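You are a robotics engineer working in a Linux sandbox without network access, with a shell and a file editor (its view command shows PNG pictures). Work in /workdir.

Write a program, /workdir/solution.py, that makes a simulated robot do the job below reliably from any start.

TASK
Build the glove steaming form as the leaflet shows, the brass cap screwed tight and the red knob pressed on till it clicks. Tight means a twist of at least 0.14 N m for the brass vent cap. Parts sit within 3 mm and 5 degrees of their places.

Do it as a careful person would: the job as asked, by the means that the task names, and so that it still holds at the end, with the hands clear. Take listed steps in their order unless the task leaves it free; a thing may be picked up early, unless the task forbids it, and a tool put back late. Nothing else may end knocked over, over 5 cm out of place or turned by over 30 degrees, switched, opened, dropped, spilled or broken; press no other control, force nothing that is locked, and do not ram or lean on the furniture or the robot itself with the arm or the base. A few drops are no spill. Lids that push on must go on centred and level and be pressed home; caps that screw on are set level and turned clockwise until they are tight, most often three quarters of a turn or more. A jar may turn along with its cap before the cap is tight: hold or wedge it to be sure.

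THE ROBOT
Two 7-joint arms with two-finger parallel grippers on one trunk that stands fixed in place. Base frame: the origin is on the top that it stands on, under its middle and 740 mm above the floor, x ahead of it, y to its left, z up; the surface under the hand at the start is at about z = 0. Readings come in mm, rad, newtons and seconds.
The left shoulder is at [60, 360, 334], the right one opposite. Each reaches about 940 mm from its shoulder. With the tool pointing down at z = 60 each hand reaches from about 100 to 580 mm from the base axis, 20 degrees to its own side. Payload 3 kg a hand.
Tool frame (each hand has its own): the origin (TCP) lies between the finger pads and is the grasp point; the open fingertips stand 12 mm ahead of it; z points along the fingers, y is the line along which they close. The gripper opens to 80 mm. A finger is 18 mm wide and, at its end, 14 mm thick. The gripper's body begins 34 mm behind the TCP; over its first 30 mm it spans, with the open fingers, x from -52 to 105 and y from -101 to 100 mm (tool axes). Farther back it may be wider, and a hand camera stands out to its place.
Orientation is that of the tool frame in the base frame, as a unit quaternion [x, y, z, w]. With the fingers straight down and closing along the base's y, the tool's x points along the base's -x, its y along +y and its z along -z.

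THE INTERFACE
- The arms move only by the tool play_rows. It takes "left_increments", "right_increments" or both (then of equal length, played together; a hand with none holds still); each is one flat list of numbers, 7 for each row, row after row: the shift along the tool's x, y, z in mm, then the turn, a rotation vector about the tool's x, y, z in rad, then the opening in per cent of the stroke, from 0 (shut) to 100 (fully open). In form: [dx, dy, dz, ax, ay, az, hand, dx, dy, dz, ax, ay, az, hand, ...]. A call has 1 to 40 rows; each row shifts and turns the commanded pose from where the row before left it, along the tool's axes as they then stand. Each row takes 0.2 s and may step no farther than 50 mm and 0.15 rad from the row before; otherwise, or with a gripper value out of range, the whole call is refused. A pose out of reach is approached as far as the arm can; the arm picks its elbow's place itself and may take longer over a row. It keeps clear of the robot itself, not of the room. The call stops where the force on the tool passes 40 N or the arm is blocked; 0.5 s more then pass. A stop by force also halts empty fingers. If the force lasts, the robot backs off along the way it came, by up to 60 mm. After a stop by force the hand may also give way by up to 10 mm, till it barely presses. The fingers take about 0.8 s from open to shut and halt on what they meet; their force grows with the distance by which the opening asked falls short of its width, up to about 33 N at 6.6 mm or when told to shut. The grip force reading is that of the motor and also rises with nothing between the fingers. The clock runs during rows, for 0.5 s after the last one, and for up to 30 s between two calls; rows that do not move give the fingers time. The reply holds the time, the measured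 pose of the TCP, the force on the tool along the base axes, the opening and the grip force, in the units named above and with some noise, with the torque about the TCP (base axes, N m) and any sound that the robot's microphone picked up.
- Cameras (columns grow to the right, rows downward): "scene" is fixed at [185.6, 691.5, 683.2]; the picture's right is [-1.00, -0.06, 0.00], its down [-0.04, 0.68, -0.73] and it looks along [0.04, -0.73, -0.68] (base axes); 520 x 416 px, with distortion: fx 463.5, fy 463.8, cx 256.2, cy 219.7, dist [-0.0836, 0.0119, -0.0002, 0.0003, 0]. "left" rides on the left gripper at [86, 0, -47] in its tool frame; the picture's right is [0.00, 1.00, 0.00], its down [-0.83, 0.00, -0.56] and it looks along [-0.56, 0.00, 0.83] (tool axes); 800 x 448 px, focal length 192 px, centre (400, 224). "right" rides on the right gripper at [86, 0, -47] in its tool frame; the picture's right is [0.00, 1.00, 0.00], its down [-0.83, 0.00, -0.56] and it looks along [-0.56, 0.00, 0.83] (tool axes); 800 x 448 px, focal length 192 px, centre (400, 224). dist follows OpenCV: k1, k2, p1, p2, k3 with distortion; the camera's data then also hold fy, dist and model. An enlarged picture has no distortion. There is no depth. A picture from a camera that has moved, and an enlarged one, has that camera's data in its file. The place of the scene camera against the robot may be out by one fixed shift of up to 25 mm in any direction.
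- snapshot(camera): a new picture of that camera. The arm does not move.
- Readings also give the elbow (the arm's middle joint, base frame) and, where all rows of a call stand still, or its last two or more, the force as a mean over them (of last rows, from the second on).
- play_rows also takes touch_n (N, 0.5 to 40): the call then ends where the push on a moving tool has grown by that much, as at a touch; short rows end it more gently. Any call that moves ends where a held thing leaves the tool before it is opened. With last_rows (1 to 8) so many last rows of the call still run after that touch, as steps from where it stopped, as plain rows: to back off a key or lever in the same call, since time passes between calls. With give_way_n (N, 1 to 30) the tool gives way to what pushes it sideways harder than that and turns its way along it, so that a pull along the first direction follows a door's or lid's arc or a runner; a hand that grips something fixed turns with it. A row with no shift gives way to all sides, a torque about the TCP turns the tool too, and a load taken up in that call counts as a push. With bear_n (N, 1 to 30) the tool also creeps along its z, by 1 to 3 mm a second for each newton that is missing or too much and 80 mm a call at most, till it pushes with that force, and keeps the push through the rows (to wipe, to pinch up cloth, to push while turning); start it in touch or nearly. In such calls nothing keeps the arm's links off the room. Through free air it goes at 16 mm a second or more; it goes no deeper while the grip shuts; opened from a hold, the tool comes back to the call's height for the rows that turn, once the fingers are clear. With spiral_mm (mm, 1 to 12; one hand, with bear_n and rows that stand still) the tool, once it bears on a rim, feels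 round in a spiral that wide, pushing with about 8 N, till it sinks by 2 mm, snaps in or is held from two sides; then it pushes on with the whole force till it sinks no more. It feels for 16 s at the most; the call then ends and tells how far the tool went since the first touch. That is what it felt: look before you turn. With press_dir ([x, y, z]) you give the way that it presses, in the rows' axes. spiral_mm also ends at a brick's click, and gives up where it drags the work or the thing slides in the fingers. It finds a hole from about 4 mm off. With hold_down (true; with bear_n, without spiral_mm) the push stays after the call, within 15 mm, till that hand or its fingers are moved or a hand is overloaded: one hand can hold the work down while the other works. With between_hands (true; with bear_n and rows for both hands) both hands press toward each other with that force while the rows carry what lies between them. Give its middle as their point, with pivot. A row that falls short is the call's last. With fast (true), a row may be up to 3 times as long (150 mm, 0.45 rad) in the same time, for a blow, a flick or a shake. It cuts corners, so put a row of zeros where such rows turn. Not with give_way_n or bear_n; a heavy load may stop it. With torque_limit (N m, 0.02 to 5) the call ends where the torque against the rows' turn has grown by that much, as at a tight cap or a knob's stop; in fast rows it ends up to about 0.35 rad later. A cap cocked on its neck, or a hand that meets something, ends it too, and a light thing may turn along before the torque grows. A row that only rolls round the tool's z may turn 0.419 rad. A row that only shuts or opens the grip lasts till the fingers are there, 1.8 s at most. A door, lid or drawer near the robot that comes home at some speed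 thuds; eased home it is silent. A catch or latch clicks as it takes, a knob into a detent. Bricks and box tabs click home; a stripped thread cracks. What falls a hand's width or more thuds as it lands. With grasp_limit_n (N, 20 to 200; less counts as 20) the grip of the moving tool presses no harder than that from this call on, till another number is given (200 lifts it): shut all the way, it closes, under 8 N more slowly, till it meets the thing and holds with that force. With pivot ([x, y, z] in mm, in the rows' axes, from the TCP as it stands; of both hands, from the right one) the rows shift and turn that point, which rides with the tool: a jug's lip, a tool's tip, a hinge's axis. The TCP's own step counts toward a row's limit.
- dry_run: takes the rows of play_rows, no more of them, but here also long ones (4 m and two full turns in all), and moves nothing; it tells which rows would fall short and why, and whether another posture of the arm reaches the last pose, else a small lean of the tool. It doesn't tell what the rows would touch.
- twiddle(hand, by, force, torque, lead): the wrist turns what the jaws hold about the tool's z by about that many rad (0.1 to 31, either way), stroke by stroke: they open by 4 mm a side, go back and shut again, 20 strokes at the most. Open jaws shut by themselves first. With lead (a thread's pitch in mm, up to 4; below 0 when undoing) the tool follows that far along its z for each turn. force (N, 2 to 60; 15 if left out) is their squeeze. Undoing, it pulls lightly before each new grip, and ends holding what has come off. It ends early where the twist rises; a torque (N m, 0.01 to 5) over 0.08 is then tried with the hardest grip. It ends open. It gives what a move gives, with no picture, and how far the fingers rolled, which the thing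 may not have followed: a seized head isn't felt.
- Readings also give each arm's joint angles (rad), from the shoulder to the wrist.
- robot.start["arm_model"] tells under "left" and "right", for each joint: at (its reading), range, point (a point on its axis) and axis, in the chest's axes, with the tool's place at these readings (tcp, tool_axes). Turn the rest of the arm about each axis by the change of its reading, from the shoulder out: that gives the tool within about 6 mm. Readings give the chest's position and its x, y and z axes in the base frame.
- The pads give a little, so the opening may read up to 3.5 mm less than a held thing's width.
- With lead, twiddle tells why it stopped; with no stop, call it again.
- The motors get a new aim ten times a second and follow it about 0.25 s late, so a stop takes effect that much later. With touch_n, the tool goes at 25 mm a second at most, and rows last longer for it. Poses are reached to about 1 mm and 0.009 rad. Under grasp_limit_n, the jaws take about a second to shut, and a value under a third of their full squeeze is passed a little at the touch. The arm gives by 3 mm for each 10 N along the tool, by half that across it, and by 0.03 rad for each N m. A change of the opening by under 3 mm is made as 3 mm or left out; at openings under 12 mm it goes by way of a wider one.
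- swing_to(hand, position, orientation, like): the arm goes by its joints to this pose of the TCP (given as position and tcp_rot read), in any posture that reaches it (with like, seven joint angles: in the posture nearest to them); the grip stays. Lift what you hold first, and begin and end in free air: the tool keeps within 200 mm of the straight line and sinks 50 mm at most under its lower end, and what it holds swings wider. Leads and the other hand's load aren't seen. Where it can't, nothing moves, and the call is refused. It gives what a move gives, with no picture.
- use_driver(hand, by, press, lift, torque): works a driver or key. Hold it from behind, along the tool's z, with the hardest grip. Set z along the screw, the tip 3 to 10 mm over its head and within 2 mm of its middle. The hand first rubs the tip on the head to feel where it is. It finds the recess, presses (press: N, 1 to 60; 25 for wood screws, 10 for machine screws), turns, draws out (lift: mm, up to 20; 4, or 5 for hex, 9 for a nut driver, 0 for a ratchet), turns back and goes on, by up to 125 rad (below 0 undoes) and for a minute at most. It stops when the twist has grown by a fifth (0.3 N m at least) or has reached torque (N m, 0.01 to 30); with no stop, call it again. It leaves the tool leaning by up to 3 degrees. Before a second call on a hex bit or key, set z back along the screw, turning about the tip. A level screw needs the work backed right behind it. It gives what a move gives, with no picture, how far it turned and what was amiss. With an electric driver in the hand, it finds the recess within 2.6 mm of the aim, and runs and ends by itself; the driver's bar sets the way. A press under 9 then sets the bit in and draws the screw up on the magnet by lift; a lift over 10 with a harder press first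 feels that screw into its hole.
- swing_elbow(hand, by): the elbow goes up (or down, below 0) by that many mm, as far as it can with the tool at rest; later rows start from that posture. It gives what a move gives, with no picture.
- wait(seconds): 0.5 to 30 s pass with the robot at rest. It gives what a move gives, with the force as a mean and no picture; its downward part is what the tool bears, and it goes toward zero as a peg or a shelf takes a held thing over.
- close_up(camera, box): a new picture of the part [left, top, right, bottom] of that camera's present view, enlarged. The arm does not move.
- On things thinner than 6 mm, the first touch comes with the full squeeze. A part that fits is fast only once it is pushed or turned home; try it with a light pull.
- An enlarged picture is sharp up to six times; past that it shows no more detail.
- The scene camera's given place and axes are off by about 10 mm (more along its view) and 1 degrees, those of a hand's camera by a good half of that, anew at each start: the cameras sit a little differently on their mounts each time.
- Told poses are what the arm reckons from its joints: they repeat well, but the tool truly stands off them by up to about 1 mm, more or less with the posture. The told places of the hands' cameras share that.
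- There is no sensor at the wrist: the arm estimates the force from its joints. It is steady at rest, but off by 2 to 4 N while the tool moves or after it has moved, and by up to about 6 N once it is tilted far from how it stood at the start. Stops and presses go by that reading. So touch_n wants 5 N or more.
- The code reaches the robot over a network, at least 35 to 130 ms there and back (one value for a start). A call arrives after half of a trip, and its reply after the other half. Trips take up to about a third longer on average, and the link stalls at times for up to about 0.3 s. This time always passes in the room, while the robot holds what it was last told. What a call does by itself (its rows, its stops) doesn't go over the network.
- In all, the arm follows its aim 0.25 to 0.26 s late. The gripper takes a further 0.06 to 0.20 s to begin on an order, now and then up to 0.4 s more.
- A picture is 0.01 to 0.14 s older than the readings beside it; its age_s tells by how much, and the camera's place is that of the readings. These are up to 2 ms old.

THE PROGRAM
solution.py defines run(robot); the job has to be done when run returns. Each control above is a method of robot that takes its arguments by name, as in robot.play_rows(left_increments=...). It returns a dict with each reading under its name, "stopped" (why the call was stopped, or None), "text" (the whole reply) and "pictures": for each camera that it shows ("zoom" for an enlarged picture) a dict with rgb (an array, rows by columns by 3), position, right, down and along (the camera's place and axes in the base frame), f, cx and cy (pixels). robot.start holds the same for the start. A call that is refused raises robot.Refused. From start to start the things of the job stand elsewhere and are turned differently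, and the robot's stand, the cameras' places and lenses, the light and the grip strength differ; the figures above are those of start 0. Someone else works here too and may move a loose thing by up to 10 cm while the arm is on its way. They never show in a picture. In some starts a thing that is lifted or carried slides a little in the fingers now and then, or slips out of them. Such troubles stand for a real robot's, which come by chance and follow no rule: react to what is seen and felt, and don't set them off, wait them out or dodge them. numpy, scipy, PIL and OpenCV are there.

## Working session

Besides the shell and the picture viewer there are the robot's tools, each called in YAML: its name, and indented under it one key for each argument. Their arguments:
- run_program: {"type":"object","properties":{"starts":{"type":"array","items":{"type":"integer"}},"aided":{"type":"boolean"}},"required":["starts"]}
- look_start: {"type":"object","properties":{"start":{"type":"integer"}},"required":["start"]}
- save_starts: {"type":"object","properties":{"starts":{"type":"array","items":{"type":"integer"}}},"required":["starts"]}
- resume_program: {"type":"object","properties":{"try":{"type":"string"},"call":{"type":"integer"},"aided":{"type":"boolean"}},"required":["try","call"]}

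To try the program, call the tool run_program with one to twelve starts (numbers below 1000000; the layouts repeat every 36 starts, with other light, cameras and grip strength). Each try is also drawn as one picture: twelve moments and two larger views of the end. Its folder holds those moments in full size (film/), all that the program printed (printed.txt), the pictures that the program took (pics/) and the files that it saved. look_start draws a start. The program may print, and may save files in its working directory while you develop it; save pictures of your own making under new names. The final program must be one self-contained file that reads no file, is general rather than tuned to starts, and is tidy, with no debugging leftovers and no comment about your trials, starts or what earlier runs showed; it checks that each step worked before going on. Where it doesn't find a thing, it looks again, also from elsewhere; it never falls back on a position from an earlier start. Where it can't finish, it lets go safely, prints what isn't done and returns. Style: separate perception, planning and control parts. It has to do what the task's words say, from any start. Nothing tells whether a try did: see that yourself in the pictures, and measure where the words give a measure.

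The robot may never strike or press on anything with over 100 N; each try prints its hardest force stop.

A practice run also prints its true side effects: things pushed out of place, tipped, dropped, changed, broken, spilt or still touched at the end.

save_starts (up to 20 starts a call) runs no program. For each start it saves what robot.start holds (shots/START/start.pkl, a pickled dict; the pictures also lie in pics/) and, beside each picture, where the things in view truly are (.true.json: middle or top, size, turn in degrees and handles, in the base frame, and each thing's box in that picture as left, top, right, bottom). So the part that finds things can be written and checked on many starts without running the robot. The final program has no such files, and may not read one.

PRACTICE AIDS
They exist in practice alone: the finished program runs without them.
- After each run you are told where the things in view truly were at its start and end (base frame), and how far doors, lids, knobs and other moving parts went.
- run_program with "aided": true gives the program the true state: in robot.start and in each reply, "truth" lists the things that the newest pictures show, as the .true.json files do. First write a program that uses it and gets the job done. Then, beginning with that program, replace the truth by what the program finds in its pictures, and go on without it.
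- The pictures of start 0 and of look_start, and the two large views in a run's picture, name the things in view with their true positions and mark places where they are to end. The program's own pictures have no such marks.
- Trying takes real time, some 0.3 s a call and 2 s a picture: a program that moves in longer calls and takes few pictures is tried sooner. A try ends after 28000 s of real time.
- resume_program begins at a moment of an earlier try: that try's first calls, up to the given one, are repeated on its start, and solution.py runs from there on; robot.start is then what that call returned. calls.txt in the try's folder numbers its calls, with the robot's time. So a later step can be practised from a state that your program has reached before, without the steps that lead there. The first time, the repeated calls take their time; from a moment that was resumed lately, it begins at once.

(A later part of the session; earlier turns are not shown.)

```bash
cd /workdir; cat src/a_geometry.py src/b_shapes.py src/c_parts.py
```

```text
import cv2
import numpy as np
from scipy.sparse.csgraph import dijkstra
from scipy.spatial.transform import Rotation

# =============================================================================
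# Geometry (mm and rad; a pose is a 4 x 4 matrix)
# =============================================================================

X, Y, Z = np.eye(3)
DOWN = np.diag([-1.0, 1.0, -1.0])       # fingers down, camera looking along the base's x
HANDS = ("left", "right")


def unit(v):
    v = np.asarray(v, float)
    return v / np.maximum(np.linalg.norm(v, axis=-1, keepdims=True), 1e-12)


def turn(axis, angle):
    """Rotation matrices about one axis, for one angle or an array of them."""
    k = np.cross(np.eye(3), axis)
    angle = np.asarray(angle, float)[..., None, None]
    return np.eye(3) + np.sin(angle) * k + (1 - np.cos(angle)) * (k @ k)


def pose(place=(0, 0, 0), rotation=np.eye(3)):
    place, rotation = np.asarray(place, float), np.asarray(rotation, float)
    out = np.zeros(np.broadcast_shapes(place.shape[:-1], rotation.shape[:-2]) + (4, 4))
    out[..., :3, :3], out[..., :3, 3], out[..., 3, 3] = rotation, place, 1.0
    return out


def inverse(frame):
    back = np.swapaxes(frame[..., :3, :3], -1, -2)
    return pose(-(back @ frame[..., :3, 3:])[..., 0], back)


def carry(frame, points):
    """Points given in a frame (or a stack of frames), in that frame's parent."""
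    points = np.asarray(points, float)
    if points.ndim == 1:
        return frame[..., :3, :3] @ points + frame[..., :3, 3]
    return points @ np.swapaxes(frame[..., :3, :3], -1, -2) + frame[..., None, :3, 3]


def shifted(frame, by):
    out = np.array(frame)
    out[..., :3, 3] += by
    return out


def nudge(step):
    """The pose for a shift and a rotation vector."""
    return pose(step[:3], Rotation.from_rotvec(step[3:]).as_matrix())


def difference(frame, other):
    """Shift and rotation vector from one pose to another, in the first one's axes."""
    rel = inverse(frame) @ other
    return np.r_[rel[:3, 3], Rotation.from_matrix(rel[:3, :3]).as_rotvec()]


def between(first, last, shares):
    step = difference(first, last)
    return np.array([first @ nudge(step * share) for share in shares])


def angle_between(a, b):
    return np.arccos(np.clip(np.sum(unit(a) * unit(b), -1), -1, 1))


def wrap(angle):
    return (angle + np.pi) % (2 * np.pi) - np.pi


def heading(frame):
    return np.arctan2(frame[..., 1, 0], frame[..., 0, 0])


def grid(*axes):
    """Every combination of the values, one row for each."""
    return np.stack(np.meshgrid(*axes, indexing="ij"), -1).reshape(-1, len(axes)).astype(float)


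# =============================================================================
# Shapes: solids (for clearance and hiding) and edges (for seeing)
# =============================================================================


def solid(centre, size, corner=0.0, edge=0.0, rotation=np.eye(3)):
    """A box whose upright corners and whose top and bottom edges may be rounded."""
    return [(pose(centre, rotation), np.array(size) / 2, corner, edge)]


def rod(x, y, low, high, diameter, edge=0.0):
    return solid((x, y, (low + high) / 2), (diameter, diameter, high - low), diameter / 2, edge)


def placed(frame, solids):
    return [(frame @ f, *rest) for f, *rest in solids]


def distance(solids, points, reach=np.inf):
    """Signed distance from each point to the nearest solid, where that is less than reach."""
    flat = points.reshape(-1, 3)
    out = np.full(len(flat), reach, float)
    if not len(flat):
        return out.reshape(points.shape[:-1])
    columns = np.ascontiguousarray(flat.T)
    low, high = columns.min(1), columns.max(1)
    for frame, half, corner, edge in solids:
        centre, extent = frame[:3, 3], np.abs(frame[:3, :3]) @ half + reach
        if np.any(centre - extent > high) or np.any(centre + extent < low):
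            continue
        near = np.flatnonzero(np.abs(columns[2] - centre[2]) < extent[2])
        for axis in (1, 0):
            near = near[np.abs(columns[axis, near] - centre[axis]) < extent[axis]]
        local = np.abs((flat[near] - centre) @ frame[:3, :3]) - half
        level = _outside(local[:, 0] + corner, local[:, 1] + corner) - corner
        out[near] = np.minimum(out[near], _outside(level + edge, local[:, 2] + edge) - edge)
    return out.reshape(points.shape[:-1])


def _outside(a, b):
    return np.hypot(np.maximum(a, 0), np.maximum(b, 0)) + np.minimum(np.maximum(a, b), 0)


# An edge is a set of rows: point, tangent and the radius by which the edge is rounded.

def line(start, end, count, radius=0.0):
    start, end = np.array(start, float), np.array(end, float)
    shares = (np.arange(count)[:, None] + 0.5) / count
    return np.c_[start + (end - start) * shares, np.tile(np.r_[unit(end - start), radius], (count, 1))]


def loop(corners, count, radius=0.0):
    return np.vstack([line(a, b, count, radius) for a, b in zip(corners, np.roll(corners, -1, 0))])


def rectangle(x0, x1, y0, y1, z, count, radius=0.0):
    return loop([(x0, y0, z), (x1, y0, z), (x1, y1, z), (x0, y1, z)], count, radius)


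def oval(x, y, z, length, width, count, radius=0.0, power=2.0):
    angles = (np.arange(count) + 0.5) * 2 * np.pi / count

    def at(a):
        span = (np.abs(np.cos(a)) ** power + np.abs(np.sin(a)) ** power) ** (-1 / power)
        return np.c_[x + span * np.cos(a) * length / 2, y + span * np.sin(a) * width / 2, np.full(count, z)]

    return np.c_[at(angles), unit(at(angles + 0.01) - at(angles - 0.01)), np.full(count, radius)]


def ring(x, y, z, diameter, count, radius=0.0):
    return oval(x, y, z, diameter - 2 * radius, diameter - 2 * radius, count, radius)


def ball(centre, diameter, count):
    k = np.arange(count) + 0.5
    height, angle = k / count, k * 2.39996
    level = np.sqrt(1 - height ** 2)
    return np.c_[np.tile(centre, (count, 1)), level * np.cos(angle), level * np.sin(angle), height,
                 np.full(count, diameter / 2)]


class Shape:
    """The solids and edges of a thing, in its own frame."""

    def __init__(self, solids, edges):
        self.solids, self.edges = solids, np.vstack(edges)

    @property
    def height(self):
        return max(frame[2, 3] + half[2] for frame, half, _, _ in self.solids)

    def at(self, frame):
        edges = np.c_[carry(frame, self.edges[:, :3]), self.edges[:, 3:6] @ frame[:3, :3].T, self.edges[:, 6]]
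        return Shape(placed(frame, self.solids), [edges])

    def __add__(self, other):
        return Shape(self.solids + other.solids, [self.edges, other.edges])

    def rims(self, eye):
        """Each edge as the eye sees it: two sides of a rounded one."""
        rounded = np.flatnonzero(self.edges[:, 6] > 0)
        edges = self.edges[np.r_[:len(self.edges), rounded]]
        sides = np.r_[np.ones(len(self.edges)), -np.ones(len(rounded))][:, None]
        centres, tangents, radii = edges[:, :3], edges[:, 3:6], edges[:, 6:]
        sight = eye - centres
        across = sight - tangents * np.sum(sight * tangents, 1, keepdims=True)
        lean = radii / np.maximum(np.linalg.norm(across, axis=1, keepdims=True), 1.1 * radii + 1e-6)
        normals = sides * unit(np.cross(tangents, sight)) * np.sqrt(1 - lean ** 2) + unit(across) * lean
        return centres + radii * normals, tangents

    def in_sight(self, points, eye, others=()):
        """Which points are hidden neither by the shape itself nor by the other solids."""
        steps = np.r_[0.0, 0.8, 1.6, 3, 5, 8:50:4, 52:130:7, 132:260:10]
        rays = points[:, None] + unit(eye - points)[:, None] * steps[:, None]
        inside = steps < np.linalg.norm(eye - points, axis=1, keepdims=True) - 25
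        seen = np.all((distance(self.solids, rays, 1.0) > -0.25) | ~inside, 1)
        return seen & np.all((distance(others, rays, 2.0) > 1.0) | ~inside, 1)



# =============================================================================
# The parts, as the leaflet shows them. Each frame lies in the middle of the
# part's underside; the base has its label toward -y and the thick post toward -x.
# =============================================================================

PLATE_TOP, POST_TOP, PEG = 24.0, 97.0, 16.0
POSTS = ((-14.0, 12.0), (15.0, 8.0))        # x and diameter
POST_ROW = 50.0
STEM, STUD = (-68.0, -40.0), (68.0, -40.0)
STEM_TOP, STUD_TOP = 42.0, 39.0
CUFF_HEIGHT, PALM_HEIGHT, STEP_HEIGHT, RACK_HEIGHT = 45.0, 82.0, 40.0, 22.0
SOCKETS, THUMB_SOCKET = (-30.0, -10.0, 10.0, 30.0), -54.0
RACK_HOLES = (-90.0, -45.0, 0.0, 45.0, 90.0)


def hexagon(x, y, z, width, count):
    angles = np.pi / 2 + np.arange(6) * np.pi / 3
    return loop(np.c_[x + width / 3 ** 0.5 * np.cos(angles), y + width / 3 ** 0.5 * np.sin(angles), np.full(6, z)], count)


def base_shape():
    solids = solid((0, 0, 12), (190, 150, 24), 4, 4)
    edges = [rectangle(-91, 91, -71, 71, 20, 14, 4), rectangle(-91, 91, -71, 71, 4, 6, 4),
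             rectangle(-35.2, 35.2, -63.1, -53.1, 24.1, 6), line((-35, -41.1, 24.1), (35, -41.1, 24.1), 6)]
    for x, size in POSTS:
        solids += rod(x, POST_ROW, PLATE_TOP, POST_TOP, size - 0.3, 2.5)
        edges += [line((x, POST_ROW, 27), (x, POST_ROW, 93), 12, size / 2 - 0.15),
                  ring(x, POST_ROW, POST_TOP - 0.3, size - 3, 10), ring(x, POST_ROW, PLATE_TOP, size - 0.3, 8)]
    for (x, y), nut, shoulder, size, end, top in ((STEM, 14, 31.6, 5.8, 5, STEM_TOP), (STUD, 19.3, 29.6, 9.8, 7.7, STUD_TOP)):
        solids += rod(x, y, PLATE_TOP, shoulder, nut) + rod(x, y, PLATE_TOP, top - 0.3, size, 1.5)
        edges += [hexagon(x, y, shoulder, nut, 3), hexagon(x, y, PLATE_TOP, nut, 2), ring(x, y, top - 0.3, end, 8),
                  line((x, y, shoulder + 1), (x, y, top - 2), 3, size / 2)]
    return Shape(solids, edges)


def cuff_shape():
    solids = solid((0, 0, 22.5), (62, 30, 45), 13) + solid((0, 0, 10), (65, 35, 20), 16)
    edges = [oval(0, 0, CUFF_HEIGHT, 62.1, 30.1, 48, power=3), oval(0, 0, 0, 68, 38, 20, power=3)]
    return Shape(solids, edges + [ring(x, 0, CUFF_HEIGHT, size + 0.4, 16) for x, size in POSTS])


def palm_shape():
    solids = (solid((0, 0, 58), (80.4, 24, 48), 1.2, 1.2) + solid((0, 0, 20), (62, 24, 40), 1.2, 1.2)
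              + solid((-48, 0, 35), (35.6, 24, 10), 1.2, 1.2) + solid((-35, 0, 25), (30, 24, 14), 1.2, 1.2))
    edges = [rectangle(-39, 39, -10.8, 10.8, PALM_HEIGHT - 1.2, 10, 1.2), ring(THUMB_SOCKET, 0, STEP_HEIGHT, 8.5, 12),
             rectangle(-64.6, -39, -10.8, 10.8, STEP_HEIGHT - 1.2, 5, 1.2)]
    edges += [ring(x, 0, PALM_HEIGHT, 8.5, 12) for x in SOCKETS]
    for y in (-10.8, 10.8):
        edges += [line((x, y, 44), (x, y, 78), 4, 1.2) for x in (-39, 39)]
        edges += [line((39, y, 34), (29.5, y, 0), 4, 1.2), line((-64.6, y, 30.4), (-30.7, y, 1.2), 4, 1.2)]
    return Shape(solids, edges)


def digit_shape(size, length):
    solids = rod(0, 0, PEG, length - size / 2, size) + rod(0, 0, length - size, length, size, size / 2) + rod(0, 0, 0, PEG, 8, 1.5)
    return Shape(solids, [line((0, 0, PEG + 1), (0, 0, length - size / 2), 12, size / 2), ball((0, 0, length - size / 2), size, 26),
                          ring(0, 0, PEG, size, 14), line((0, 0, 2), (0, 0, PEG), 4, 3.9), ring(0, 0, 0.3, 6, 6)])


def disc_shape(size, low, high, hub):
    return Shape(rod(0, 0, low, high, size, 1.2) + rod(0, 0, 0, high - 2, hub, 1.2),
                 [ring(0, 0, high - 1.2, size, 32, 1.2), ring(0, 0, low + 0.5, size, 24, 0.5),
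                  line((0, 0, low + 2), (0, 0, high - 2), 3, size / 2)])


def rack_shape():
    return Shape(solid((0, 0, 11), (230, 50, RACK_HEIGHT)),
                 [rectangle(-115, 115, -25, 25, z, 14) for z in (0, RACK_HEIGHT)]
                 + [ring(x, 0, RACK_HEIGHT, 9.2, 10) for x in RACK_HOLES[1::2]])


def leaflet_shape():
    """A folded card that stands like a tent, its printed side toward -y."""
    ridge, solids = np.array([0, 50.0, 265.0]), solid((0, 0, 1), (420, 193, 2))
    for foot in (-96.5 * Y, 96.5 * Y):
        side = ridge - foot
        solids += solid(foot * 0.98 + side / 2, (420, 4, np.linalg.norm(side)), rotation=turn(X, -np.arctan2(side[1], side[2])))
    return Shape(solids, [loop([(-210, -96.5, 2), (210, -96.5, 2), ridge + 210 * X, ridge - 210 * X], 24)])


def jaw_edges(opening):
    """The clear edges of the gripper's own two fingers, in the tool's frame."""
    edges = np.vstack([
        line((7.47, 1, 10.77), (7.47, 13.5, 10.77), 14), line((8.83, 9.44, -5), (8.83, 9.44, 6), 10),
        line((8.72, 14.38, -5), (8.72, 14.38, 6), 10), line((-8.77, 0.5, -5.51), (-8.77, 7.5, -5.51), 10),
        line((-8, 8.02, -5.96), (8, 8.02, -5.96), 12), line((-8.3, -0.03, -5.5), (-3.8, -0.03, -5.5), 5),
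        line((9.01, 16.39, -7.25), (10.19, 23.79, -20.08), 14), line((-9.06, 8.77, -7.32), (-10.05, 15.54, -19.1), 12)])
    edges[:, 1] += opening / 2
    return Shape([], [edges, edges * (1, -1, 1, 1, -1, 1, 1)])


def jaw_solids(opening):
    """What of the gripper can hide things from its camera."""
    solids = solid((0, 0, -57), (42, 204, 46))
    for side in (-1, 1):
        for y, z, size in ((7.2, 3, (17.5, 14.4, 18)), (14, -10, (19, 12, 9)), (19, -18, (21, 13, 9)), (19, -28, (21, 15, 12))):
            solids += solid((0, side * (opening / 2 + y), z), size)
    return solids


# What of the robot stands on the table: the camera pole and the feet of the two arms.
POLE = (rod(0, 0, 0, 45, 110) + solid((-5, 0, 60), (90, 60, 50), 15) + solid((-16, 0, 92), (188, 54, 16), 6)
        + solid((-98, 0, 477), (64, 64, 800), 32, rotation=turn(Y, -0.22)))
ARM_FEET = [part for y in (-360, 360) for part in
            rod(60, y, 0, 140, 156) + rod(60, y, 0, 390, 124) + solid((0, y, 12), (180, 220, 24), 15)]

SHAPES = {
    "base": base_shape(), "rack": rack_shape(), "cuff": cuff_shape(), "palm": palm_shape(),
    "cap": disc_shape(28, 0, 16, 20), "knob": disc_shape(32, 6, 18, 14), "thumb": digit_shape(22, 70),
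    "short finger": digit_shape(17, 63), "medium finger": digit_shape(17, 80), "long finger": digit_shape(17, 94),
    "leaflet": leaflet_shape(),
}
DIGITS = {"thumb": (22.0, 70.0), "short finger": (17.0, 63.0), "medium finger": (17.0, 80.0), "long finger": (17.0, 94.0)}
DISCS = {"cap": 28.0, "knob": 32.0}
PALM_FOOT = PLATE_TOP + CUFF_HEIGHT
FINGER_FOOT = PALM_FOOT + PALM_HEIGHT - PEG

# The leaflet's steps: the kind of part, its place on the base, and how far above that it first meets the work.
STEPS = [
    ("cap", (*STUD, 30.0), STUD_TOP - 30.0),
    ("knob", (*STEM, 32.0), STEM_TOP - 32.0),
    ("cuff", (0.0, POST_ROW, PLATE_TOP), POST_TOP - PLATE_TOP),
    ("palm", (0.0, POST_ROW, PALM_FOOT), POST_TOP - PALM_FOOT),
    ("thumb", (THUMB_SOCKET, POST_ROW, PALM_FOOT + STEP_HEIGHT - PEG), PEG),
    ("short finger", (SOCKETS[3], POST_ROW, FINGER_FOOT), PEG),
    ("medium finger", (SOCKETS[2], POST_ROW, FINGER_FOOT), PEG),
    ("medium finger", (SOCKETS[0], POST_ROW, FINGER_FOOT), PEG),
    ("long finger", (SOCKETS[1], POST_ROW, FINGER_FOOT), PEG),
]


def rests_for(kind):
    """The ways that a part can rest on a level face, each as its pose over the spot on which it rests."""
    height = SHAPES[kind].height
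    rests = {"upright": pose(), "upside down": pose(height * Z, turn(X, np.pi))}
    if kind in DIGITS:
        return {"upright": pose(), "lying": pose((-height / 2, 0, DIGITS[kind][0] / 2), turn(Y, np.pi / 2))}
    if kind in DISCS:
        return {**rests, "lying": pose((-height / 2, 0, DISCS[kind] / 2), turn(Y, np.pi / 2))}
    if kind == "cuff":
        return {**rests, "lying": pose((0, 22.5, 20.4), turn(X, 1.693)), "lying back": pose((0, -22.5, 20.4), turn(X, -1.693))}
    return {**rests, "lying": pose((-41, 0, 40.2), turn(Y, np.pi / 2)),
            "flat": pose((0, 41, 12), turn(X, np.pi / 2)), "flat back": pose((0, -41, 12), turn(X, -np.pi / 2))}


RESTS = {kind: rests_for(kind) for kind, _, _ in STEPS}


class Thing:
    """A thing on the table, or a part on the base."""

    def __init__(self, kind, frame, shape=None):
        self.kind, self.frame, self.shape = kind, frame, shape or SHAPES[kind]

    @property
    def solids(self):
        return placed(self.frame, self.shape.solids)

    @property
    def middle(self):
        points = self.shape.edges[:, :3]
        return carry(self.frame, (points.min(0) + points.max(0)) / 2)

    @property
    def round(self):
        return self.kind in DIGITS or self.kind in DISCS

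    @property
    def rest(self):
        """The name of the way that it rests."""
        rests, up = RESTS.get(self.kind, {"upright": pose()}), self.frame[2, :3]
        if self.round:
            return min(rests, key=lambda name: abs(rests[name][2, 2] - up[2]))
        return max(rests, key=lambda name: rests[name][2, :3] @ up)

    @property
    def upright(self):
        return self.frame[2, 2] > 0.95
```

```bash
cd /workdir; cat src/d_vision.py src/e_world.py
```

```text
# =============================================================================
# Perception: pictures, and fitting shapes to them
# =============================================================================

_PITCH = turn(Y, -np.arcsin(0.5624))
MOUNT = pose((85.6, 0.0, -47.4), _PITCH @ turn(Z, np.pi / 2))      # the hand camera's told place on the tool
FOCAL, WIDTH, HEIGHT = 192.2, 800, 448
CLEAR = 0.5                 # the share of a thing's edges that has to show for it to count as seen
TONE = 100                  # one grey level, in tones: whole numbers in which the noise is about even
TONES = (np.sqrt(np.arange(256) + 8) * 16 * TONE).astype(np.uint16)
NUDGE_SIZES = np.array([0.02] * 3 + [2e-4] * 3)
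NUDGES = np.array([nudge(step) for step in np.diag(NUDGE_SIZES)])


class Picture:
    """One picture of a hand camera, with the pose of the tool and of the camera."""

    def __init__(self, shot, place, mount, near=()):
        axes = Rotation.from_matrix(np.c_[shot["right"], shot["down"], shot["along"]]).as_matrix()
        self.tool = pose(place, axes @ MOUNT[:3, :3].T)
        self.frame = self.tool @ mount
        self.focal, self.centre = shot["f"], np.array([shot["cx"], shot["cy"]]) - 0.5
        self.rgb = np.ascontiguousarray(shot["rgb"], np.uint8)
        self.size = np.array(self.rgb.shape[1::-1])
        self.tones = cv2.GaussianBlur(TONES[self.rgb], (0, 0), 0.7)
        self.slopes = (edge_field(self.tones, 1.0, 12.0 * TONE ** 2) * 1e4).astype(np.int16)
        self.blocked = self.cover(near)

    @property
    def eye(self):
        return self.frame[:3, 3]

    @property
    def mount(self):
        return inverse(self.tool) @ self.frame

    def project(self, points):
        local = (points - self.eye) @ self.frame[:3, :3]
        return local[..., :2] / np.maximum(local[..., 2:], 1.0) * self.focal + self.centre

    def across(self, points, tangents):
        """Where edge points show, and the direction across the edge there."""
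        pixels = self.project(points)
        along = unit(self.project(points + 0.2 * tangents) - pixels)
        return pixels, along[..., ::-1] * (-1, 1)

    def shows(self, pixels, border=3):
        """Which pixels lie in the picture, and not on what is right before the lens."""
        inside = np.all((pixels > border) & (pixels < self.size - 1 - border), -1)
        inside[inside] = ~self.blocked[tuple(pixels[inside].astype(int).T[::-1])]
        return inside

    def scale(self, point):
        """Pixels for each mm at a point."""
        return self.focal / max((point - self.eye) @ self.frame[:3, 2], 1.0)

    def on_level(self, pixels, height):
        """The points at a height that show at these pixels."""
        flat = (np.asarray(pixels, float) - self.centre) / self.focal
        rays = np.concatenate([flat, np.ones_like(flat[..., :1])], -1) @ self.frame[:3, :3].T
        return self.eye + rays * (height - self.eye[2]) / np.minimum(rays[..., 2:], -1e-3)

    def cover(self, solids):
        """Which pixels show these solids."""
        mask = np.zeros(self.size[::-1], np.uint8)
        for frame, half, _, _ in solids:
            corners = carry(frame, grid(*zip(-half, half)))
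            if np.all((corners - self.eye) @ self.frame[:3, 2] > 1):
                cv2.fillConvexPoly(mask, cv2.convexHull(self.project(corners).astype(np.int32)), 1)
        return mask > 0


def edge_field(image, blur, faint):
    """For each pixel, the direction of the edge there as a doubled angle, and as long as the edge is clear."""
    field = np.zeros(image.shape[:2] + (2,), np.float32)
    for channel in cv2.split(image):
        gx, gy = (cv2.Sobel(channel, cv2.CV_32F, *order, scale=1 / 8) for order in ((1, 0), (0, 1)))
        field[..., 0] += gx * gx - gy * gy
        field[..., 1] += 2 * gx * gy
    field = cv2.GaussianBlur(field, (0, 0), blur)
    field /= cv2.magnitude(*cv2.split(field))[..., None] + np.float32(faint)
    return field


def join(first, second, axis):
    """Two pictures side by side, evened out in brightness along their seam."""
    ends = first.take([-2, -1], axis).mean(axis) + 1, second.take([0, 1], axis).mean(axis) + 1
    gain = np.sqrt(np.median(ends[1] / ends[0], axis=0))
    return np.concatenate([cv2.transform(first, np.diag(gain)), cv2.transform(second, np.diag(1 / gain))], axis)


def sample(image, pixels):
    """An image's values at sub-pixel places."""
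    flat = np.ascontiguousarray(pixels, np.float32).reshape(-1, 2)
    padded = np.resize(flat, (-(-max(len(flat), 1) // 1024) * 1024, 2)).reshape(-1, 1024, 2)
    values = cv2.remap(image, padded, None, cv2.INTER_LINEAR, borderMode=cv2.BORDER_CONSTANT)
    return values.reshape(padded.shape[0] * 1024, -1)[:len(flat)].reshape(pixels.shape[:-1] + image.shape[2:])


def visible_edges(shape, frame, picture, others=()):
    """Points and tangents of the edges that a picture should show, in the shape's frame."""
    back = inverse(frame)
    eye = carry(back, picture.eye)
    points, tangents = shape.rims(eye)
    keep = picture.shows(picture.project(carry(frame, points))) & (angle_between(tangents, eye - points) % np.pi > 0.1)
    keep[keep] = shape.in_sight(points[keep], eye, placed(back, others))
    return points[keep], tangents[keep]


def find_edges(picture, pixels, normals, reach):
    """Across each expected edge: how far off the nearest clear edge lies (pixels), and how clear it is (0 to 1)."""
    offsets = np.arange(-np.ceil(reach) - 2, np.ceil(reach) + 2.1, 0.5)
    along = normals[:, ::-1] * (1, -1)
    spots = (pixels[:, None, None] + offsets[:, None, None] * normals[:, None, None]
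             + np.arange(-2, 3)[:, None] * along[:, None, None])
    profile = sample(picture.tones, np.clip(spots, 0, picture.size - 1)).mean(2) / TONE
    slope = np.linalg.norm(profile[:, 2:] - profile[:, :-2], axis=2)
    left, middle, right = slope[:, :-2], slope[:, 1:-1], slope[:, 2:]
    clarity = middle ** 2 / (middle ** 2 + 3.0 ** 2)
    merit = ((middle >= left) & (middle > right)) * clarity * middle ** 0.3 * np.exp(-(offsets[2:-2] / reach) ** 2)
    rows, best = np.arange(len(pixels)), merit.argmax(1)
    a, b, c = left[rows, best], middle[rows, best], right[rows, best]
    found = offsets[2:-2][best] + np.clip(0.25 * (a - c) / np.minimum(a - 2 * b + c, -1e-6), -0.3, 0.3)
    field = sample(picture.slopes, pixels + found[:, None] * normals)
    aligned = np.sum(unit(field.astype(float)) * doubled(normals), 1) > 0.5
    return found, clarity[rows, best] * aligned * (merit[rows, best] > 0)


def doubled(normals):
    return np.stack([normals[..., 0] ** 2 - normals[..., 1] ** 2, 2 * normals[..., 0] * normals[..., 1]], -1)


def edge_scores(shape, frame, shifts, picture, blur, others=()):
    """How well the shape's edges lie on those of the picture, for each of many poses near a frame."""
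    points, tangents = visible_edges(shape, frame, picture, others)
    if len(points) < 8:
        return np.zeros(len(shifts))
    every = max(1, len(points) // 90)
    points, tangents = points[::every], tangents[::every]
    _, normals = picture.across(carry(frame, points), tangents @ frame[:3, :3].T)
    field = sample(cv2.GaussianBlur(picture.slopes, (0, 0), blur), picture.project(carry(shifts, points)))
    return np.sum(field * doubled(normals), -1).mean(1)


class Fit:
    """A pose found in pictures, and the share of the expected edges that were really there."""

    def __init__(self, frame, share=0.0, count=0):
        self.frame, self.share, self.count = frame, share, count


def measure(shape, frame, picture, reach, others=()):
    """For each edge point: how it would move in the picture with a nudge of the shape and with one of the tool,
    how far off the picture's edge lies, and how clear that is."""
    points, tangents = visible_edges(shape, frame, picture, others)
    pixels, normals = picture.across(carry(frame, points), tangents @ frame[:3, :3].T)
    moves = np.concatenate([frame @ NUDGES, picture.tool @ inverse(NUDGES) @ inverse(picture.tool) @ frame])
    rates = np.sum((picture.project(carry(moves, points)) - pixels) * normals, -1).T / np.tile(NUDGE_SIZES, 2)
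    return (rates, *find_edges(picture, pixels, normals, reach))


def solve(rates, misses, weights, reach, drift, spread):
    """The step that best takes away the misses, heedless of stray ones and held back by a prior."""
    step, spread = np.zeros(len(drift)), np.maximum(spread, 1e-6)
    for width in np.geomspace(reach, max(0.6, reach / 4), 5):
        trusted = rates.T * weights / (1 + ((misses - rates @ step) / width) ** 2) ** 2
        step = np.linalg.solve(trusted @ rates + np.diag(spread ** -2.0), trusted @ misses - drift / spread ** 2)
    return step


def fit(shape, frame, pictures, spread, reach=(8, 5, 3, 2, 2), others=()):
    """Move a shape till its edges lie on those in the pictures.

    spread tells how far it may be from the first pose: three shifts and three turns in its own axes."""
    first, result = frame, Fit(frame)
    for pixels_off in reach:
        measures = [measure(shape, frame, picture, pixels_off, others) for picture in pictures]
        rates, misses, weights = map(np.concatenate, zip(*measures))
        if len(misses) < 8:
            return Fit(frame)
        step = solve(rates[:, :6], misses, weights, pixels_off, difference(first, frame), spread)
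        frame = frame @ nudge(step)
        good = (np.abs(misses - rates[:, :6] @ step) < 1.3) & (weights > 0.3)
        result = Fit(frame, good.mean(), good.sum())
    return result


def find_mount(picture, opening):
    """Where the camera really sits on the tool, from a picture of the gripper's own fingers."""
    jaws = jaw_edges(opening)
    shifts = grid(np.arange(-18, 19), np.arange(-18, 19), np.arange(-30, 31, 2.5)) @ picture.frame[:3, :3].T
    guesses = shifted(np.repeat(picture.tool[None], len(shifts), 0), shifts)
    guess = guesses[edge_scores(jaws, picture.tool, guesses, picture, 2.5).argmax()]
    return fit(jaws, guess, [picture], (9, 9, 9, 0.03, 0.03, 0.03), (6, 4, 3, 2, 2))


def search(shape, frame, axes, picture, steps, spread, others):
    """Fit a shape near a pose, starting from the best of many steps away from it.

    The steps and the spread count along the axes of a pose of their own."""
    local = shape.at(inverse(axes) @ frame)
    guesses = axes @ pose(steps[:, :3], Rotation.from_rotvec(steps[:, 3:]).as_matrix())
    scores = edge_scores(local, axes, guesses, picture, max(2.0, 0.8 * picture.scale(axes[:3, 3])), others)
    reach = np.geomspace(max(4.0, 1.5 * picture.scale(axes[:3, 3])), 2, 4).tolist() + [2]
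    found, other = (fit(local, guess, [picture], spread, reach, others) for guess in (axes, guesses[scores.argmax()]))
    if other.count > 1.15 * found.count + 2 and other.share > found.share + 0.1:
        found = other
    found.frame = found.frame @ inverse(axes) @ frame
    return found


def find_on_table(thing, picture, others, shape=None):
    """The pose of a thing that rests within a few mm of where it is thought to be."""
    turns = [0.0] if thing.round and thing.upright else np.radians(np.arange(-6, 7, 2))
    steps = grid(np.arange(-9, 9.1, 1.5), np.arange(-9, 9.1, 1.5), [0], [0], [0], turns)
    return search(shape or thing.shape, thing.frame, pose(thing.middle), picture, steps,
                  (3, 3, 0.2, 1e-4, 1e-4, 0.04 * (len(turns) > 1)), others)


def find_in_hand(thing, frame, picture, others):
    """The pose of a held part, which may have slid and turned between the pads."""
    steps = grid(np.arange(-6, 6.1, 1.5), [0], np.arange(-6, 6.1, 1.5), [0], np.radians(np.arange(-16, 17, 4)), [0])
    down, best = picture.tool[:3, :3] @ (picture.tool[2, :3] * (-1, 0, -1)), None
    for slide in (0, 8, 16, 24):
        found = search(thing.shape, shifted(frame, slide * down), picture.tool, picture, steps, (1.0, 0.5, 1.0, 0.008, 0.015, 0.008), others)
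        if not best or found.share > best.share + 0.12 and found.count > best.count:
            best = found
        if best.share > 0.8:
            break
    return best


def find_seated(thing, picture, others):
    """The pose of a part on the form, which may stand proud of its place."""
    steps = grid([0], [0], np.arange(-2, 14.1, 1.0), [0], [0], [0])
    return search(thing.shape, thing.frame, pose(thing.frame[:3, 3]), picture, steps, (0.7, 0.7, 4, 0.015, 0.015, 0.008), others)


def adjust_cameras(things, views):
    """Correct the cameras' places, so that all pictures agree on where the things are.

    views gives for each camera its picture of the gripper's open fingers, then its pictures of the table.
    They all share the camera's error on its mount; each of the latter has a small one of its own."""
    unknowns, spread, measures = things + sum(views, []), [(9, 9, 0, 0, 0, 0.1)] * len(things), []
    for close, *pictures in views:
        spread += [(2, 2, 2, 0.02, 0.02, 0.02)] + [(0.1, 0.1, 0.1, 2e-4, 2e-4, 2e-4)] * len(pictures)
        for thing, picture in [(None, close)] + [(thing, picture) for thing in things for picture in pictures]:
            found = find_on_table(thing, picture, ()) if thing else Fit(close.tool, 1.0)
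            rates, misses, weights = measure(thing.shape if thing else jaw_edges(80.0), found.frame, picture, 2)
            whole = np.zeros((len(misses), len(unknowns), 6))
            whole[:, unknowns.index(close)] = whole[:, unknowns.index(picture)] = rates[:, 6:]
            if thing:
                whole[:, unknowns.index(thing)] = rates[:, :6]
                misses -= rates[:, :6] @ difference(found.frame, thing.frame)
            measures.append((whole.reshape(-1, 6 * len(unknowns)), misses, weights * (found.share > 1.2 * CLEAR)))
    steps = solve(*map(np.concatenate, zip(*measures)), 8, np.zeros(6 * len(unknowns)), np.ravel(spread)).reshape(-1, 6)
    for close, *pictures in views:
        for picture in [close] + pictures:
            step = steps[unknowns.index(close)] + (picture is not close) * steps[unknowns.index(picture)]
            picture.frame = picture.tool @ nudge(step) @ picture.mount


# =============================================================================
# Perception: what is where on the table
# =============================================================================

CELL, CORNER, MAP_SIZE = 2.0, np.array([-20.0, -860.0]), (340, 800)        # the map of the table, in cells along x and y
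TINTS = {"cap": "brass", "knob": "red", **dict.fromkeys(DIGITS, "grey")}

# Before the table has been seen: as high as the leaflet and the parts may stand. After that: what no picture shows.
UNSEEN = solid((530, 0, 135), (420, 1500, 270)) + solid((300, 0, 55), (640, 1500, 110))
CLUTTER_HEIGHT = 45.0
FAR_SIDE = solid((660, 0, CLUTTER_HEIGHT / 2), (100, 1700, CLUTTER_HEIGHT))


class Stance:
    """A way that a kind of thing rests on the table, and how to search for it: by its outline at one height,
    at each of some turns (degrees). The doubts are the other poses that the same outline may stand for."""

    def __init__(self, kind, height, turns=(0,), doubts=(np.eye(4),), rest=np.eye(4)):
        self.kind, self.height, self.turns, self.doubts, self.rest = kind, height, np.radians(turns), doubts, rest


EITHER_WAY = pose(rotation=turn(Z, [0, np.pi]))
STANCES = [
    Stance("base", 22, range(0, 180, 4), EITHER_WAY), Stance("rack", RACK_HEIGHT, range(0, 180, 3)),
    Stance("leaflet", 0, np.arange(-135, -44, 1.5), pose(grid(range(-42, 43, 7), [0], [0]))),
    Stance("cuff", CUFF_HEIGHT, range(0, 180, 10), EITHER_WAY), Stance("palm", PALM_HEIGHT, range(0, 180, 6), EITHER_WAY),
    Stance("cap", 15), Stance("knob", 17),
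    *(Stance(kind, length - size / 2) for kind, (size, length) in DIGITS.items()),
    *(Stance(kind, size / 2, range(0, 360, 10), rest=RESTS[kind]["lying"]) for kind, (size, _) in DIGITS.items()),
]


def to_table(cells):
    return CORNER + CELL * np.asarray(cells, float)


def square(size):
    return np.ones((int(size / CELL) | 1,) * 2, np.uint8)


class Survey:
    """Pictures of the whole table, laid onto level planes to search for things of a known shape."""

    def __init__(self, pictures):
        self.pictures, self._fields = pictures, {}
        self.soft = [cv2.GaussianBlur(picture.rgb, (0, 0), 1.2) for picture in pictures]
        self.green = [self._green(soft) for soft in self.soft]
        self.bare = np.max([self._from_above(picture, green & ~picture.blocked, 0.0)
                            for picture, green in zip(pictures, self.green)], 0)
        self.top = np.zeros_like(self.bare)
        wide = cv2.morphologyEx(self.bare, cv2.MORPH_OPEN, square(50))
        if wide.any():
            cv2.fillConvexPoly(self.top, cv2.convexHull(cv2.findNonZero(wide)), 1)

    @staticmethod
    def _hues(rgb):
        """How green, how warm and how light each pixel is."""
        return np.log(rgb + np.float32(8)) @ np.array([(-0.5, 0.5, 0), (1, 0, 0.2), (-0.5, -0.5, 0)], np.float32)

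    def _green(self, rgb):
        """Which pixels have the table's colour."""
        some = self._hues(rgb[::8, ::8]).reshape(-1, 3)
        some = some[np.abs(some[:, 1]) < 0.25]
        green, warm, _ = np.median(some[some[:, 0] >= np.percentile(some[:, 0], 60)], 0)
        return np.array([np.hypot(np.minimum(row[:, 0] - green, 0), row[:, 1] - warm) < 0.45 * green for row in map(self._hues, rgb)])

    @staticmethod
    def _from_above(picture, image, height):
        """What goes with a picture's pixels, laid onto the map at a height."""
        cells = grid((100, 200), (300, 500))
        pixels = picture.project(np.c_[to_table(cells), np.full(4, height)])
        warp = cv2.getPerspectiveTransform(cells.astype(np.float32), pixels.astype(np.float32))
        return cv2.warpPerspective(image.astype(np.uint8) if image.dtype == bool else image, warp, MAP_SIZE,
                                   flags=cv2.INTER_LINEAR | cv2.WARP_INVERSE_MAP)

    def _field(self, height):
        """The edges at a height, as the pictures agree on them."""
        if height not in self._fields:
            total, views = 0.0, 0.5
            for picture, soft in zip(self.pictures, self.soft):
                seen = cv2.erode(self._from_above(picture, ~picture.blocked, height), square(14))[..., None]
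                total += seen * edge_field(self._hues(self._from_above(picture, soft, height)), 0.5, 4e-4)
                views += seen
            self._fields[height] = (total / views).astype(np.float32)
        return self._fields[height]

    def guesses(self, stance, count):
        """The poses on the table at which the outline of a stance shows best."""
        shape, eye = SHAPES[stance.kind].at(stance.rest), 1e4 * Z
        points, tangents = shape.rims(eye)
        keep = (np.abs(points[:, 2] - stance.height) < 5) & (np.abs(tangents[:, 2]) < 0.3) & shape.in_sight(points, eye)
        points, normals = points[keep], unit(np.cross(tangents[keep], Z))
        span = np.linalg.norm(points[:, :2], axis=1).max()
        coarse = int(span / 60) + 1
        cell, half = CELL * coarse, int(span / CELL / coarse) + 2
        field = cv2.GaussianBlur(self._field(stance.height), (0, 0), 0.7 * coarse)[::coarse, ::coarse]
        best, angles = np.zeros(field.shape[:2], np.float32), np.zeros(field.shape[:2])
        for angle in stance.turns:
            columns, rows = np.round((points @ turn(Z, angle).T)[:, :2] / cell).astype(int).T + half
            kernel = np.zeros((2 * half + 1, 2 * half + 1, 2), np.float32)
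            np.add.at(kernel, (rows, columns), doubled(normals @ turn(Z, angle).T))
            score = sum(cv2.filter2D(field[..., k], -1, kernel[..., k], borderType=cv2.BORDER_CONSTANT) for k in (0, 1))
            angles[score > best] = angle
            best = np.maximum(best, score)
        best *= cv2.dilate(self.top, square(max(span, 20)))[::coarse, ::coarse]
        for _ in range(count):
            spot = cv2.minMaxLoc(best)[3]
            cv2.circle(best, spot, int(0.5 * span / cell) + 2, 0, -1)
            yield pose((*to_table(np.multiply(spot, coarse)), 0), turn(Z, angles[spot[::-1]]))

    def tint(self, point):
        """The colour that a point has in most pictures."""
        tints = ["unseen"]
        for picture, soft, table in zip(self.pictures, self.soft, self.green):
            pixel = picture.project(point[None])
            if picture.shows(pixel)[0]:
                spot = tuple(pixel[0, ::-1].astype(int))
                green, warm, _ = self._hues(soft[spot])
                tints.insert(0, "table" if table[spot] else "red" if green < -0.22 else "brass" if warm > 0.25 else "grey")
        return max(tints, key=lambda tint: tints.count(tint) - 0.5 * (tint in ("table", "unseen")))

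    def check(self, stance, guess, others, shape=None):
        """The thing that fits the pictures near a guess, and the share of its edges that shows."""
        shape, turning = (shape or SHAPES[stance.kind]).at(stance.rest), 0.05 * (len(stance.turns) > 1)
        found = max((fit(shape, guess @ doubt, self.pictures, (4, 4, 0, 0, 0, turning), (7, 4, 2), others) for doubt in stance.doubts),
                    key=lambda found: found.share)
        thing = Thing(stance.kind, found.frame @ stance.rest)
        if thing.kind in DIGITS:
            found.share *= 0.55 + min(self.shine(thing), 0.55)
        tint = self.tint(np.r_[thing.middle[:2], stance.height + stance.rest[2, 3] * thing.upright])
        return found.share * (found.count > 15) * (tint == TINTS.get(stance.kind, tint)), thing

    def best(self, stance, shape=None):
        """The best fit of a stance anywhere; where that is poor, each picture is searched on its own around the first guess."""
        guesses = list(self.guesses(stance, 2))
        found = [self.check(stance, guess, (), shape) for guess in guesses]
        if max(share for share, _ in found) < 1.4 * CLEAR and stance.kind != "leaflet":
            nearer = [find_on_table(Thing(stance.kind, guesses[0] @ doubt), picture, (), shape)
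                      for doubt in stance.doubts for picture in self.pictures]
            found.append(self.check(stance, max(nearer, key=lambda each: each.count * each.share).frame, (), shape))
        return max(found, key=lambda pair: pair[0])

    def landmarks(self):
        """The things that are plain to find, and of which there is one only."""
        return [self.best(stance)[1] for stance in STANCES if stance.kind not in (*DIGITS, "leaflet")]

    def shine(self, digit):
        """How much brighter than its surroundings the round tip of a thumb or finger is, which tells its length."""
        size, length = DIGITS[digit.kind]
        centre, circle, gains = carry(digit.frame, (length - size / 2) * Z), turn(Z, np.arange(16) * np.pi / 8)[:, :2, 0], []
        for picture in self.pictures:
            pixels = picture.project(centre) + picture.scale(centre) * size * np.multiply.outer((0.09, 0.24, 0.68), circle)
            if picture.shows(pixels).all():
                blue = np.log(sample(picture.rgb, pixels)[..., 2] + 8.0)
                gains.append(blue[:2].mean() - np.median(blue[2]))
        return np.sum(gains) / (len(gains) + 0.2)

    def clutter(self, known):
        """Boxes around whatever else lies on the table."""
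        views = sum(cv2.erode(self._from_above(picture, ~picture.cover(known) & ~picture.blocked, 0.0), square(16))
                    for picture in self.pictures)
        unknown = cv2.morphologyEx(self.top * (views > 0) * (1 - self.bare), cv2.MORPH_OPEN, square(20))
        boxes = []
        for column, row, columns, rows, _ in cv2.connectedComponentsWithStats(unknown)[2][1:]:
            low, high = to_table((column, row)) - 4, to_table((column + columns, row + rows)) + 4
            high[0] = high[0] if high[0] < 530 else 700
            boxes += solid((*(low + high) / 2, CLUTTER_HEIGHT / 2), (*(high - low), CLUTTER_HEIGHT), 15)
        return boxes

    def spots(self):
        """Places well inside the table's edges, and in easy reach."""
        spots = grid(np.arange(200, 480, 20), np.arange(-460, 461, 20), [15])
        columns, rows = ((spots[:, :2] - CORNER) / CELL).astype(int).T
        return spots[cv2.erode(self.top, square(140))[rows, columns] > 0]


class World:
    """The loose things, the parts that sit on the base, and whatever else is in the way."""

    def __init__(self):
        self.loose, self.mounted, self.clutter, self.base, self.spots = [], [], UNSEEN, None, None
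        self.fallen = set()         # the kinds of part that may rest in any way, and on the base's plate too

    def solids(self, *without):
        things = self.loose + self.mounted + ([self.base] if self.base else [])
        return self.clutter + [part for thing in things if thing not in without for part in thing.solids]

    def riders(self, thing):
        """The parts that sit on the base, or stand in the rack."""
        if thing is self.base:
            return self.mounted
        return [part for part in self.loose if part.kind in DIGITS and distance(thing.solids, part.frame[None, :3, 3] + Z)[0] < 0
                and thing.kind == "rack"]

    @staticmethod
    def laden(thing, parts):
        """A thing with parts on it, as one shape."""
        return sum((part.shape.at(inverse(thing.frame) @ part.frame) for part in parts), thing.shape)

    def form(self, count=None):
        """The base with its parts, or with the first so many of them."""
        return self.laden(self.base, self.mounted[:count]) if self.base else SHAPES["base"]

    def move(self, thing, frame):
        """Note a thing's new pose; it takes its riders along."""
        for part in self.riders(thing):
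            part.frame = frame @ inverse(thing.frame) @ part.frame
        thing.frame = frame

    def update(self, views, wanted):
        """Find the base, the rack, the leaflet and the wanted parts; returns which of the first three are missing."""
        pictures = [picture for _, *pictures in views for picture in pictures]
        if len(wanted) == len(STEPS):       # only the full table has landmarks enough to check the cameras by
            adjust_cameras(Survey(pictures).landmarks(), views)
        survey, self.loose, missing = Survey(pictures), [], []
        for stance in STANCES[:3]:
            shape = self.form() if stance.kind == "base" else None
            share, thing = survey.best(stance, shape)
            if share < 0.8 * CLEAR:
                missing.append(stance.kind)
            elif shape:
                self.base = self.base or thing
                self.move(self.base, thing.frame)
            else:
                self.loose.append(thing)
        self.clutter = POLE + ARM_FEET
        self._add_parts(survey, list(wanted))
        self.clutter, self.spots = UNSEEN if "leaflet" in missing else FAR_SIDE + survey.clutter(self.solids()), survey.spots()
        return missing

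    def _add_parts(self, survey, wanted):
        """Take the clearest of all parts that seem to be there, as long as they are wanted and have room."""
        racks, others = [thing for thing in self.loose if thing.kind == "rack"], self.solids()
        guesses = [(stance, guess) for stance in STANCES if stance.kind in wanted for guess in survey.guesses(stance, 6)]
        guesses += [(Stance(kind, length - size / 2, rest=pose((0, 0, RACK_HEIGHT - PEG))), rack.frame @ pose((x, 0, 0)))
                    for rack in racks for x in RACK_HOLES for kind, (size, length) in DIGITS.items() if kind in wanted]
        found = [survey.check(stance, guess, others) for stance, guess in guesses
                 if self._has_room(Thing(stance.kind, guess @ stance.rest))]
        for share, thing in sorted(found, key=lambda pair: -pair[0]):
            if share > CLEAR and thing.kind in wanted and self._has_room(thing):
                wanted.remove(thing.kind)
                self.loose.append(thing)

    def _has_room(self, thing):
        """Whether a thing would stand neither in nor on another one, save in the rack."""
        core = carry(thing.frame, thing.shape.edges[::4, :3] * (0.5, 0.5, 1))
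        in_rack = thing.upright and thing.frame[2, 3] > 1
        core = core[core[:, 2] > RACK_HEIGHT + 4] if in_rack else np.vstack([core, core * (1, 1, 0) + Z])
        return distance(self.solids(), core, 5.0).min() > 0
```

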